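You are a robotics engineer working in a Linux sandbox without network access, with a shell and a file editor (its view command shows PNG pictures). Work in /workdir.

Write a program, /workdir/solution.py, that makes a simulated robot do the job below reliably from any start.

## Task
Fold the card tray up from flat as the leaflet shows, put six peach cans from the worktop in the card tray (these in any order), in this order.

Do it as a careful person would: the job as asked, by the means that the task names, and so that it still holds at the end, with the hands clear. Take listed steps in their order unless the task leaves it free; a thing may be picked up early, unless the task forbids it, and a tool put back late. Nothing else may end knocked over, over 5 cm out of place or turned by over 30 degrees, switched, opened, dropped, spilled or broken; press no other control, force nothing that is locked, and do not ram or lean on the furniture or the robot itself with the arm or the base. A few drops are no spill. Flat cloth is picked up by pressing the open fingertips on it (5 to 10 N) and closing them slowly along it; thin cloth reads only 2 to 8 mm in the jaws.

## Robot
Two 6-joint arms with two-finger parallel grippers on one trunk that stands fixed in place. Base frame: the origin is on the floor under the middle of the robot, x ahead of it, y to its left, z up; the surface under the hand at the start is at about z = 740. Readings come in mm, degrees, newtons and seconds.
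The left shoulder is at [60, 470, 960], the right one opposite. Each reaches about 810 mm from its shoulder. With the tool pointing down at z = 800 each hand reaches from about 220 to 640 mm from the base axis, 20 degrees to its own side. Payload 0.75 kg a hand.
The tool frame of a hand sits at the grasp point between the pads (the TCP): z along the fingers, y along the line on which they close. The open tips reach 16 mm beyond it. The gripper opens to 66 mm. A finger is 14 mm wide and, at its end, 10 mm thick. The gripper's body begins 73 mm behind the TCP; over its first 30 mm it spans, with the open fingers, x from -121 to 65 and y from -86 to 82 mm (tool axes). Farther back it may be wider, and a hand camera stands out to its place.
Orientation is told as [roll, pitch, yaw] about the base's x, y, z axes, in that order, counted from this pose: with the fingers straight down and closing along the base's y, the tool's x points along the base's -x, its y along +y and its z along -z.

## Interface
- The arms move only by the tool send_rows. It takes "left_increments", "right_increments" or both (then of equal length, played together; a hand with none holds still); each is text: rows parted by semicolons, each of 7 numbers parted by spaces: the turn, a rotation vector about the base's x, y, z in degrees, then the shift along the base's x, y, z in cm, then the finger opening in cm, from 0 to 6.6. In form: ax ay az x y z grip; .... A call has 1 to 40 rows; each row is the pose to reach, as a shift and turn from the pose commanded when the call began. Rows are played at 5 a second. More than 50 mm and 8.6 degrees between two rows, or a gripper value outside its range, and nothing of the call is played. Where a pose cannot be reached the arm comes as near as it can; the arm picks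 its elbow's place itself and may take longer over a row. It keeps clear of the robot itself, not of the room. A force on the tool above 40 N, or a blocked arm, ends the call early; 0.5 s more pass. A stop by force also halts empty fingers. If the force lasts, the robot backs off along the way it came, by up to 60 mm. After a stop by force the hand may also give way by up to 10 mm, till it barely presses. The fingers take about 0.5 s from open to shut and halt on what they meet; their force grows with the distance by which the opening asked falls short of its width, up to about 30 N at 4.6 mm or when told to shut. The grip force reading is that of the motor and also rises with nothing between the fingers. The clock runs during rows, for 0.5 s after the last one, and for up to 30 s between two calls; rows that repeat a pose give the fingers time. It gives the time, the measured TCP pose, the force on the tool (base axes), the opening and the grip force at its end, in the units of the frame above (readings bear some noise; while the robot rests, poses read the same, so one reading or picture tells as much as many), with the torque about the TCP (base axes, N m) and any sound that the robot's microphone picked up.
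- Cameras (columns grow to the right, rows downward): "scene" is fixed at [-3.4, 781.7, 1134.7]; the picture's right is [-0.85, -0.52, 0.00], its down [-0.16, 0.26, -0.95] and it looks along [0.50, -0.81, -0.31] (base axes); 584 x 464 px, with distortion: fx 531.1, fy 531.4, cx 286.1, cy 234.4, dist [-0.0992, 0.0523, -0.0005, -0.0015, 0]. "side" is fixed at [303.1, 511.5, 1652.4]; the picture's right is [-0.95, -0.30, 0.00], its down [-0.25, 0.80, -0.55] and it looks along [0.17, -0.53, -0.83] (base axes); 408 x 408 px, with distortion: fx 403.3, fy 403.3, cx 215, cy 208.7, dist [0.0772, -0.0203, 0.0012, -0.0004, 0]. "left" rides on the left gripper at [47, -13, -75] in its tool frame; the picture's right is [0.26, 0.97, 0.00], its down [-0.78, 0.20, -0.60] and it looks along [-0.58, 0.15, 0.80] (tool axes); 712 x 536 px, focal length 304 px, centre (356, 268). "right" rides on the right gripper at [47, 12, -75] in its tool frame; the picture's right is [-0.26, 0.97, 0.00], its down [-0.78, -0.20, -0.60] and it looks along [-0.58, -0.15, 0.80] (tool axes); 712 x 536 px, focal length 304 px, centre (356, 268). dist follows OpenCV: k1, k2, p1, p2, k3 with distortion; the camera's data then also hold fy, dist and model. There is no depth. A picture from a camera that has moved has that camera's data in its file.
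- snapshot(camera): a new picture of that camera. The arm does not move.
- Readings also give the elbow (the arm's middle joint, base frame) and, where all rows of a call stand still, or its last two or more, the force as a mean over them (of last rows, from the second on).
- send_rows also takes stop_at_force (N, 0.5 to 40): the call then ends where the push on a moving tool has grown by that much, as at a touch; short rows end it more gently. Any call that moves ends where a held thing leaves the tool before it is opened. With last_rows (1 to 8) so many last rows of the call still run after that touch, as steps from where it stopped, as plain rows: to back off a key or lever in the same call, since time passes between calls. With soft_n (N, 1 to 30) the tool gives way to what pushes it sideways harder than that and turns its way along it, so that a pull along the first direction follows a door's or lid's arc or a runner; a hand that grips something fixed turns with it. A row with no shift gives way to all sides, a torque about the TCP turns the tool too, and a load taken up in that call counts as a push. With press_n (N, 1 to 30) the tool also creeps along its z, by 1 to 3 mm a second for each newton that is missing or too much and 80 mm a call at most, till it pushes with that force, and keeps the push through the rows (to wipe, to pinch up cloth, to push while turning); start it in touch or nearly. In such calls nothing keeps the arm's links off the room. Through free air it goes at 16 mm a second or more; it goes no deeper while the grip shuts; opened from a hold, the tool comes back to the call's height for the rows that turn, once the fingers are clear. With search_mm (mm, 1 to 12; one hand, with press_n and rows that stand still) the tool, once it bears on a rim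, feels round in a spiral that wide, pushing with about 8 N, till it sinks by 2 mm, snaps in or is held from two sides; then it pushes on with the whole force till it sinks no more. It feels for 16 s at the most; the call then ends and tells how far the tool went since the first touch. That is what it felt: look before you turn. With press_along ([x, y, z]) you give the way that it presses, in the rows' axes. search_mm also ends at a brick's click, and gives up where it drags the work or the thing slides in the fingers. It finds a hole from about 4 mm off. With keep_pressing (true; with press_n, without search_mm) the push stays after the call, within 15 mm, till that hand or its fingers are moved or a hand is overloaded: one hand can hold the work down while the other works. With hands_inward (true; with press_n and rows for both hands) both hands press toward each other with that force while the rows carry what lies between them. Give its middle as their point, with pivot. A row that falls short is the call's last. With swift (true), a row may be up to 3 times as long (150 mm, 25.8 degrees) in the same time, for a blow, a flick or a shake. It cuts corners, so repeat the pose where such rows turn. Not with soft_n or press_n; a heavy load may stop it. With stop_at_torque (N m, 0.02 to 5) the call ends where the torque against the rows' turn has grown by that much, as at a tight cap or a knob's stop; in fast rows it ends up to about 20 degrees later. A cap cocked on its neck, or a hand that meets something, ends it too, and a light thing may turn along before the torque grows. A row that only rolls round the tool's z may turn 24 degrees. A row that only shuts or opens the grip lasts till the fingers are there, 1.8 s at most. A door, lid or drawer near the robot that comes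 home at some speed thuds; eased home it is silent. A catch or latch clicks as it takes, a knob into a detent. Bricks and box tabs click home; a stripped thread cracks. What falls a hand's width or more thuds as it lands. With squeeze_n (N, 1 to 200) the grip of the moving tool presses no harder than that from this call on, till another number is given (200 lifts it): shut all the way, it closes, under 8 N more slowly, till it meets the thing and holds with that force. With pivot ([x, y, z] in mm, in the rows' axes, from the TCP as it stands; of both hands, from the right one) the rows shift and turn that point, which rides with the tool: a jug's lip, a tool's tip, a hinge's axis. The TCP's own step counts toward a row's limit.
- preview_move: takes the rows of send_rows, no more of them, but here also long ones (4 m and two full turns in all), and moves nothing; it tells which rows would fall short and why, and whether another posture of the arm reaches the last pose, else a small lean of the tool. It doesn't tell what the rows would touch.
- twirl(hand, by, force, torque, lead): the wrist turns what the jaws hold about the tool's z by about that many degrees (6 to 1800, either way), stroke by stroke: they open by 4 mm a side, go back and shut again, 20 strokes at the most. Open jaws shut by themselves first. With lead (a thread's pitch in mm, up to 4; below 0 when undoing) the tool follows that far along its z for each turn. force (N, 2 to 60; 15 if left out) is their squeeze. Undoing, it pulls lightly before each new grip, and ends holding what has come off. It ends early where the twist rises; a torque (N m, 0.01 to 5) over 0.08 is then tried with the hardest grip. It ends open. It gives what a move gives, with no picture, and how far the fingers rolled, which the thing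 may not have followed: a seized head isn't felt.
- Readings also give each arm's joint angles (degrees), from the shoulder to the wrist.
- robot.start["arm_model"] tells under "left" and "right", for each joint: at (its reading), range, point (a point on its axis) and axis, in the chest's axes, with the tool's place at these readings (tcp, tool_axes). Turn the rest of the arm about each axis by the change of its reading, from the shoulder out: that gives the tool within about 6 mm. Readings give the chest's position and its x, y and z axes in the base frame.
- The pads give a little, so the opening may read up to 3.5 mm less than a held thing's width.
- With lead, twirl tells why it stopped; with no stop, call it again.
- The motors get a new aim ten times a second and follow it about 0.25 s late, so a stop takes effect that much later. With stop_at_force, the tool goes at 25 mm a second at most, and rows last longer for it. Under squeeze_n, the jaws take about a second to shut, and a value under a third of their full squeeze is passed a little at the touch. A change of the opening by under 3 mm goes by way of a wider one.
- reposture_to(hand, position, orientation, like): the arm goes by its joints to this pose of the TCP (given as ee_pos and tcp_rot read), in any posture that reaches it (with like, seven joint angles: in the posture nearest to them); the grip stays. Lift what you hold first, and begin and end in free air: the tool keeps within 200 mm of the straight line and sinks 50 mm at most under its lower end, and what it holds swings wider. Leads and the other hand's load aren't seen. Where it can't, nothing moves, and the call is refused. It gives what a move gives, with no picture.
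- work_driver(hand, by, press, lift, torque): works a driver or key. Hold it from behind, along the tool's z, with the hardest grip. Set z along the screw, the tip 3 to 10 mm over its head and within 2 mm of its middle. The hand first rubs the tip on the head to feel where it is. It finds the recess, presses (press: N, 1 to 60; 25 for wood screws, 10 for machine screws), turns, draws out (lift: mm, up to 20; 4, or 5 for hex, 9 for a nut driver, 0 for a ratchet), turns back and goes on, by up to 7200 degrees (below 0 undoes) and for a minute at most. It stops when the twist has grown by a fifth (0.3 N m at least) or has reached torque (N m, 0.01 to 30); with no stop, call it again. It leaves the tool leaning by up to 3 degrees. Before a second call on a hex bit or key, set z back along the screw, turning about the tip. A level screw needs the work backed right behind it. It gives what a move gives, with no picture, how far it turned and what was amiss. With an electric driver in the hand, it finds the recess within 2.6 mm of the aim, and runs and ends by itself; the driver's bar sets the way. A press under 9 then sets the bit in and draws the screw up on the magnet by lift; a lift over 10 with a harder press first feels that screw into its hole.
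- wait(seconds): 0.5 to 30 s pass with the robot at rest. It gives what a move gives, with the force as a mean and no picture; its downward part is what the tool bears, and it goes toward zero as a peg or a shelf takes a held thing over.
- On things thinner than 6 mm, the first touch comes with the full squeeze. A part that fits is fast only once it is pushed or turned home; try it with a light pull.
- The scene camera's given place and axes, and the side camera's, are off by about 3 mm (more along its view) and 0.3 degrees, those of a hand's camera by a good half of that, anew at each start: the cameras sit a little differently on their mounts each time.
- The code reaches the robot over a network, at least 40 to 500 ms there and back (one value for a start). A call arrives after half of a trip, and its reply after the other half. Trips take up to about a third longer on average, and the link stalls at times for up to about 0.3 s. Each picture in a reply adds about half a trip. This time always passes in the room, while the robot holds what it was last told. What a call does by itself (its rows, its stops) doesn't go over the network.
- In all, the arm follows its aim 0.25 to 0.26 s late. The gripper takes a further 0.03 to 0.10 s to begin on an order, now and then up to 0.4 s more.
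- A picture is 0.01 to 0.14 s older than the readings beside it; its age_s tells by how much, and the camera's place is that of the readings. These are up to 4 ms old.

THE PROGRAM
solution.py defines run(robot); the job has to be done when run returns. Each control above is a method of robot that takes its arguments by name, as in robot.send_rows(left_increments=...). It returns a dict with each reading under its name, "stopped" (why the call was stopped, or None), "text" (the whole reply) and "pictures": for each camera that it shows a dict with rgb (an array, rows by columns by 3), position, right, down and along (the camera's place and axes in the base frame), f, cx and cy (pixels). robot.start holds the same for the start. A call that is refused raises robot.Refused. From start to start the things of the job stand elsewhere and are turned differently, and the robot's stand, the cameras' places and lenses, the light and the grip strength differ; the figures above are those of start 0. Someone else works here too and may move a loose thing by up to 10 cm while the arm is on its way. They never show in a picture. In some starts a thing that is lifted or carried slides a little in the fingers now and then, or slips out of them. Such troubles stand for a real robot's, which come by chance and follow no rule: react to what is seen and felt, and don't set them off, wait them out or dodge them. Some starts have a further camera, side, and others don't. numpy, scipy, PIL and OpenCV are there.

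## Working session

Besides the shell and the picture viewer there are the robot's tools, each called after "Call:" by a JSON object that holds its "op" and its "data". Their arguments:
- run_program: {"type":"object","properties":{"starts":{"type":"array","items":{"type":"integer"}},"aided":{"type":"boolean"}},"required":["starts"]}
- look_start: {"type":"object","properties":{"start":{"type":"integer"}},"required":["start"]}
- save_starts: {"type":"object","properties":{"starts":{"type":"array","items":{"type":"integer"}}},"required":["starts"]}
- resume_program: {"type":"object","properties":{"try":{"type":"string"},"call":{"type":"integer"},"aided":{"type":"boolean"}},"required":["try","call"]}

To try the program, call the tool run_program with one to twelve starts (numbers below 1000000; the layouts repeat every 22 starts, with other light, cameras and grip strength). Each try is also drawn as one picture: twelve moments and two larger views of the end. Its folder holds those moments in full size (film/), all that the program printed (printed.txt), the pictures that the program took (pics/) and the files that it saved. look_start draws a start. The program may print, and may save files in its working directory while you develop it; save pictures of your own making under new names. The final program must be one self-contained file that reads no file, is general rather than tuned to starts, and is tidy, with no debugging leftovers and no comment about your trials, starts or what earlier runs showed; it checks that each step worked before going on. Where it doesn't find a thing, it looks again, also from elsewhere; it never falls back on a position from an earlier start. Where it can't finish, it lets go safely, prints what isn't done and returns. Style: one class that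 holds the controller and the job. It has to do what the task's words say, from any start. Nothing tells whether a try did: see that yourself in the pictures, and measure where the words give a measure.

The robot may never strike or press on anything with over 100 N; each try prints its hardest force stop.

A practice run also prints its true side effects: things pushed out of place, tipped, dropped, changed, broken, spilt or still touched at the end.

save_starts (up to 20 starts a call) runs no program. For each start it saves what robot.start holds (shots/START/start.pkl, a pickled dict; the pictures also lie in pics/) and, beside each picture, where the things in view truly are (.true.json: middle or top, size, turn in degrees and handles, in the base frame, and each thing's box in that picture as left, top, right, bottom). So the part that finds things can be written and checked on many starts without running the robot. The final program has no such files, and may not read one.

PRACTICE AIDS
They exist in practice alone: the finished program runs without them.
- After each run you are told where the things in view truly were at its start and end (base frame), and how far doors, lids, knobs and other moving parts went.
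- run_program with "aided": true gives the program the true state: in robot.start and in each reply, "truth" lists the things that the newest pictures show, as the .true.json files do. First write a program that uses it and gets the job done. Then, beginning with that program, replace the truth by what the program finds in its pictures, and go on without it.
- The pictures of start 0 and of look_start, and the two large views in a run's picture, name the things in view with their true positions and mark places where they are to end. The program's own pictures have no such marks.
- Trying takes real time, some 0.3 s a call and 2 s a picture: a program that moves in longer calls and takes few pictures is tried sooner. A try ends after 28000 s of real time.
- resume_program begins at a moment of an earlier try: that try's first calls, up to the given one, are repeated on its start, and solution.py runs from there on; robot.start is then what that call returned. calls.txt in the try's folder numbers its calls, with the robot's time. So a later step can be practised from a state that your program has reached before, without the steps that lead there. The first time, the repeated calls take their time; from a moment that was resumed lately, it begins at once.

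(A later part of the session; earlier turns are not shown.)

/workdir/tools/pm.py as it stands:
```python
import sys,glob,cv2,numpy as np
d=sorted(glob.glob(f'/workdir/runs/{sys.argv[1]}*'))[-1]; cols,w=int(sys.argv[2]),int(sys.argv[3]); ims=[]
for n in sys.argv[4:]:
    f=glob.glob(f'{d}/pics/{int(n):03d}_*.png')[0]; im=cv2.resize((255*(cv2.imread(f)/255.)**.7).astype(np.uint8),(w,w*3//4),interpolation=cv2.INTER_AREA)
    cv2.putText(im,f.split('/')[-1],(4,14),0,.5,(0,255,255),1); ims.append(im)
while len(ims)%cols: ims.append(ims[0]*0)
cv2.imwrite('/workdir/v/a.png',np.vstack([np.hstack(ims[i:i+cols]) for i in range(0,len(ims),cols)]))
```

View /workdir/v/b181.png

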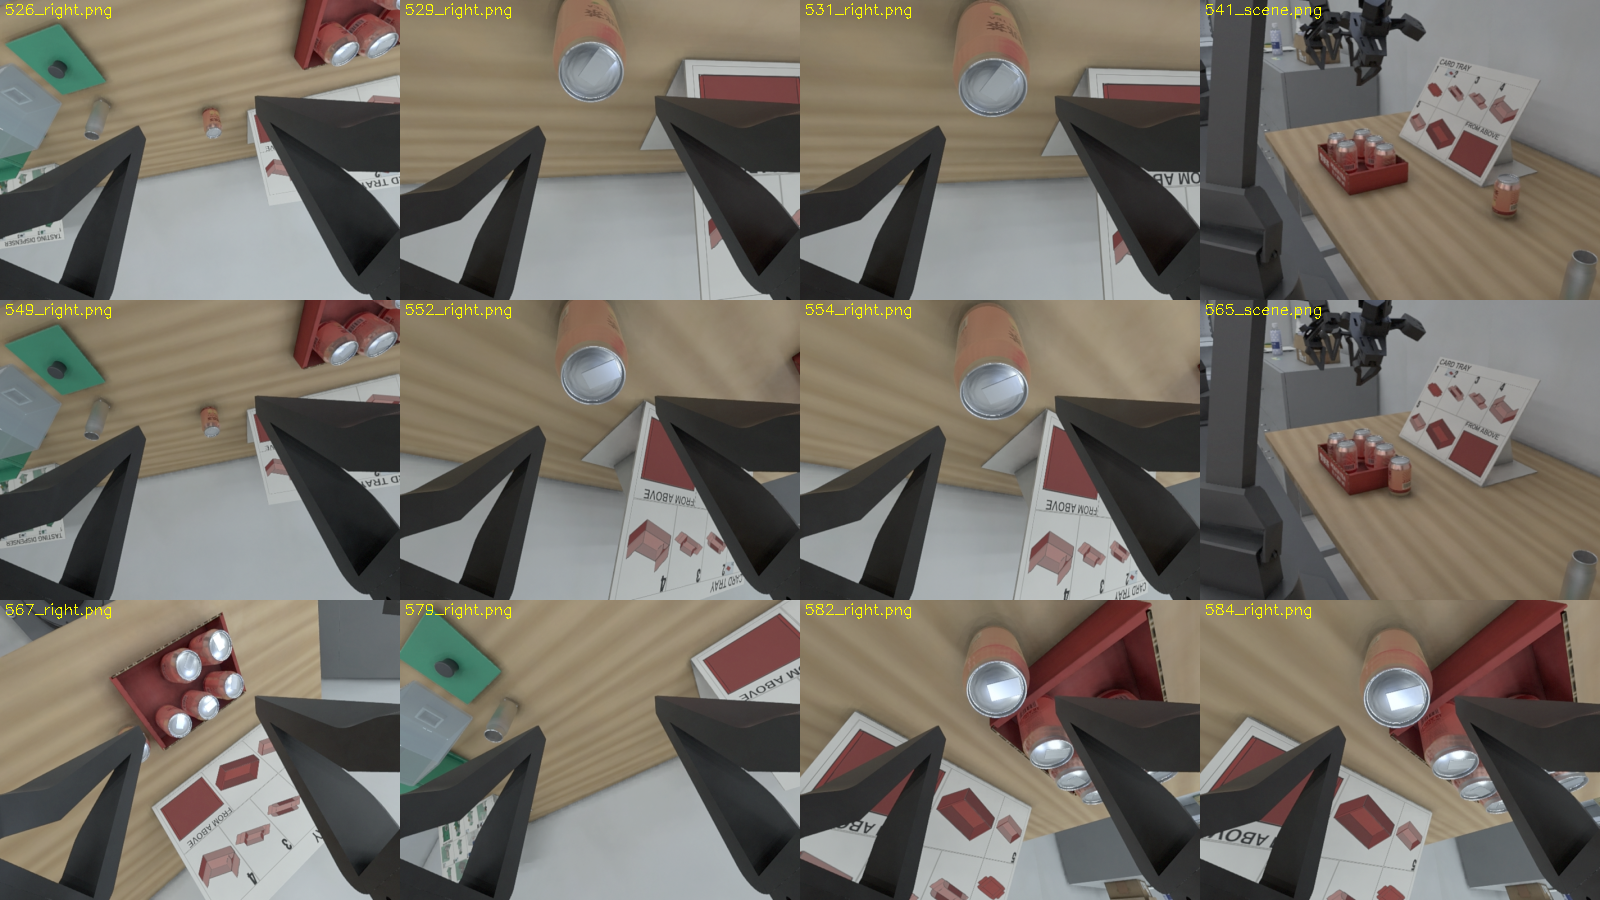

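```bash
cd /workdir && python3 tools/pm.py 075_start173 3 400 379 394 400 && cp v/a.png v/c1.png; python3 tools/pm.py 075_start175 3 400 376 392 398 && cp v/a.png v/c2.png; python3 tools/pm.py 076_start183 3 400 375 390 396 && cp v/a.png v/c3.png; python3 tools/pm.py 076_start184 3 400 506 517 523 && cp v/a.png v/c4.png; python3 tools/pm.py 076_start186 3 400 371 386 392 && cp v/a.png v/c5.png; python3 -c "
import cv2,numpy as np
cv2.imwrite('v/c.png',np.vstack([cv2.imread(f'v/c{i}.png') for i in range(1,6)]))"; sed -n 20,50p runs/075_start179/calls.txt | tr '\n' '|'; ls runs/075_start179/pics | grep png | head -40 | tr '\n' ' '
```

```text
20 37.3 s send_rows|21 37.6 s snapshot|22 38.1 s snapshot|23 40.7 s send_rows|24 41.0 s snapshot|25 41.6 s snapshot|26 47.1 s send_rows|27 47.3 s snapshot|28 47.8 s snapshot|29 48.4 s snapshot|30 52.8 s send_rows|31 58.4 s send_rows|32 61.5 s send_rows|33 65.1 s send_rows|34 65.4 s snapshot|35 65.8 s snapshot|36 66.4 s snapshot|37 70.6 s send_rows|38 72.8 s send_rows|39 73.8 s reposture_to|40 74.8 s reposture_to|41 78.2 s send_rows|42 78.5 s snapshot|43 79.0 s snapshot|44 79.5 s snapshot|45 85.5 s send_rows|46 85.7 s snapshot|47 86.2 s snapshot|48 86.8 s snapshot|49 91.0 s send_rows|50 93.4 s send_rows|000_left.png 000_right.png 000_scene.png 000_side.png 003_scene.png 006_left.png 007_right.png 009_left.png 010_right.png 013_left.png 014_right.png 017_left.png 018_right.png 020_scene.png 021_left.png 022_right.png 025_left.png 026_right.png 028_left.png 029_right.png 032_scene.png 033_left.png 034_right.png 042_scene.png 043_left.png 044_right.png 052_scene.png 053_left.png 054_right.png 057_scene.png 058_left.png 059_right.png 066_scene.png 067_left.png 068_right.png 075_scene.png 076_left.png 077_right.png 080_scene.png 081_left.png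 
```

View /workdir/v/c.png

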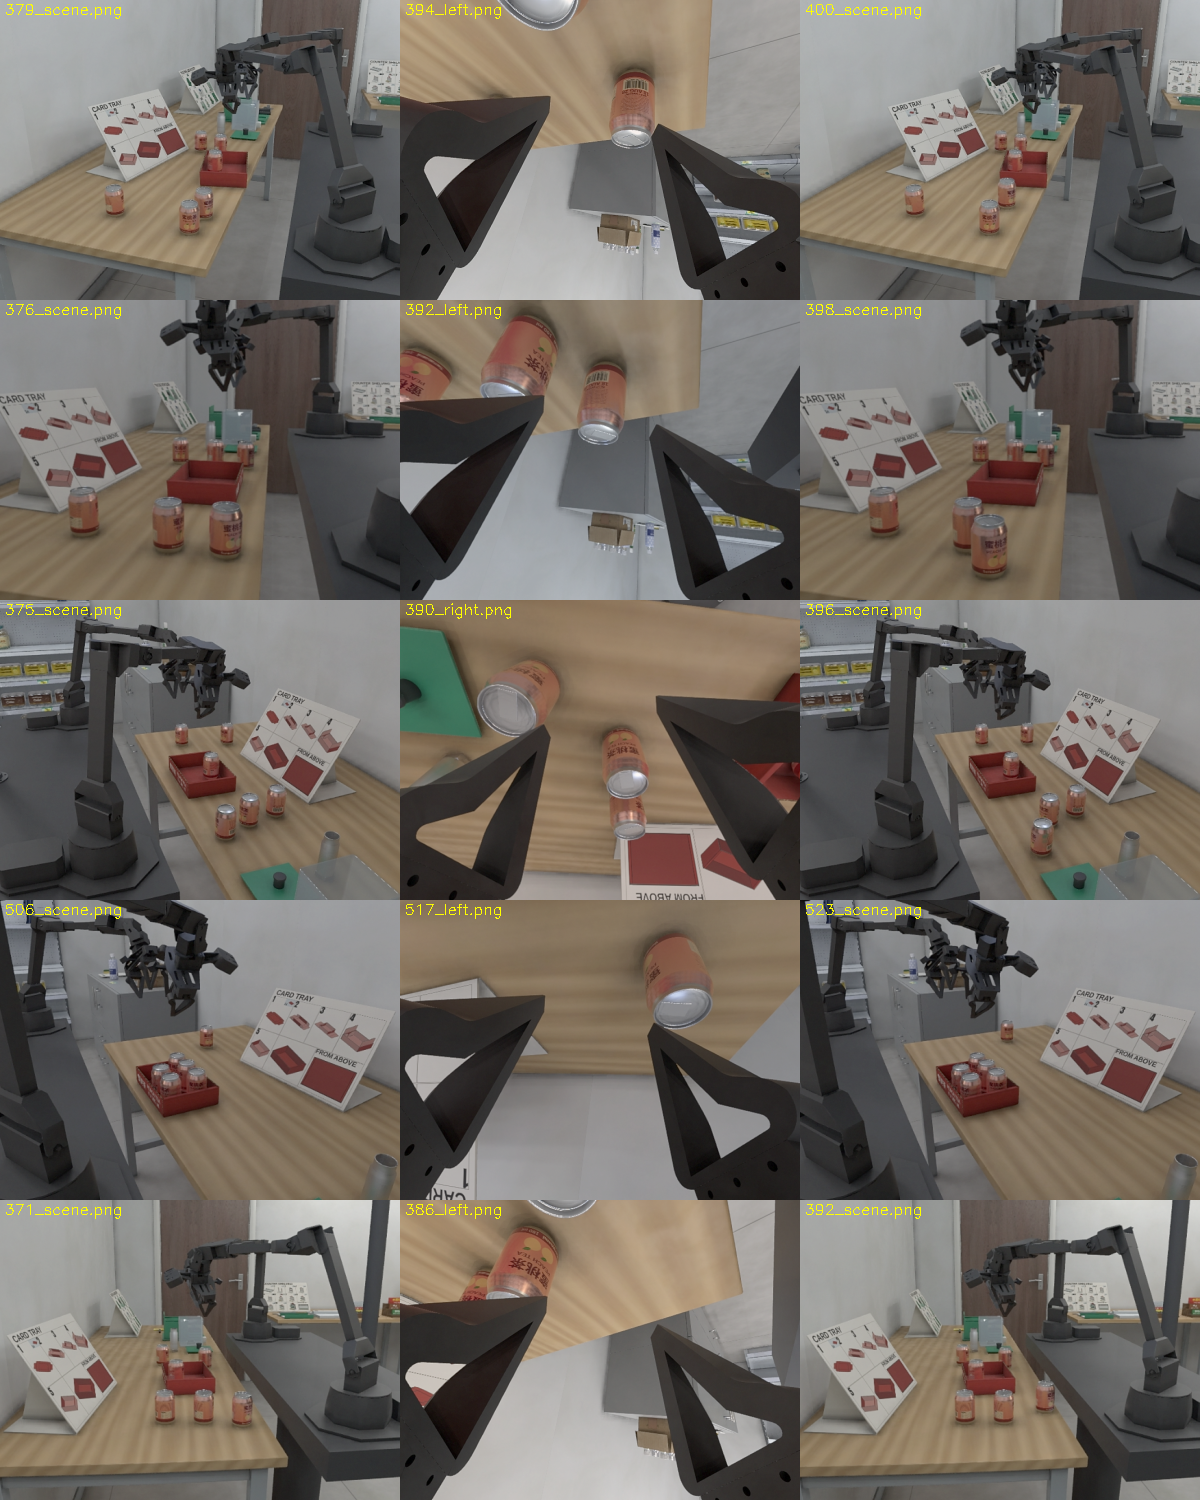

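```bash
cd /workdir && python3 tools/pm.py 075_start179 3 520 020 032 042 052 057 066; cmp solution.py old/final_v2.py && cmp solution.py runs/076_start192/solution.py && echo unchanged; grep -nE "open\(|truth|pickle|import os" solution.py
```

```text
unchanged
```

View /workdir/v/a.png

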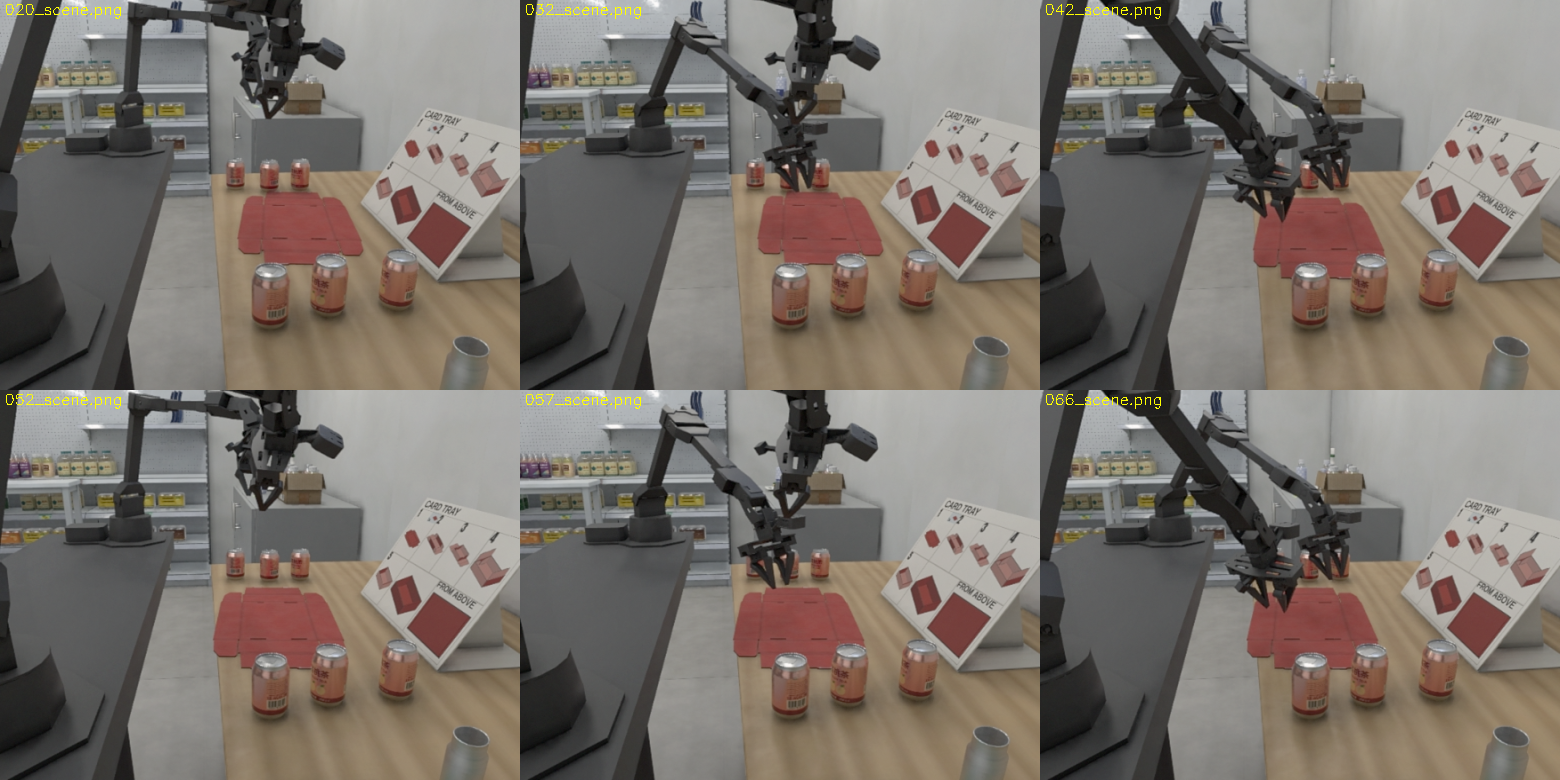

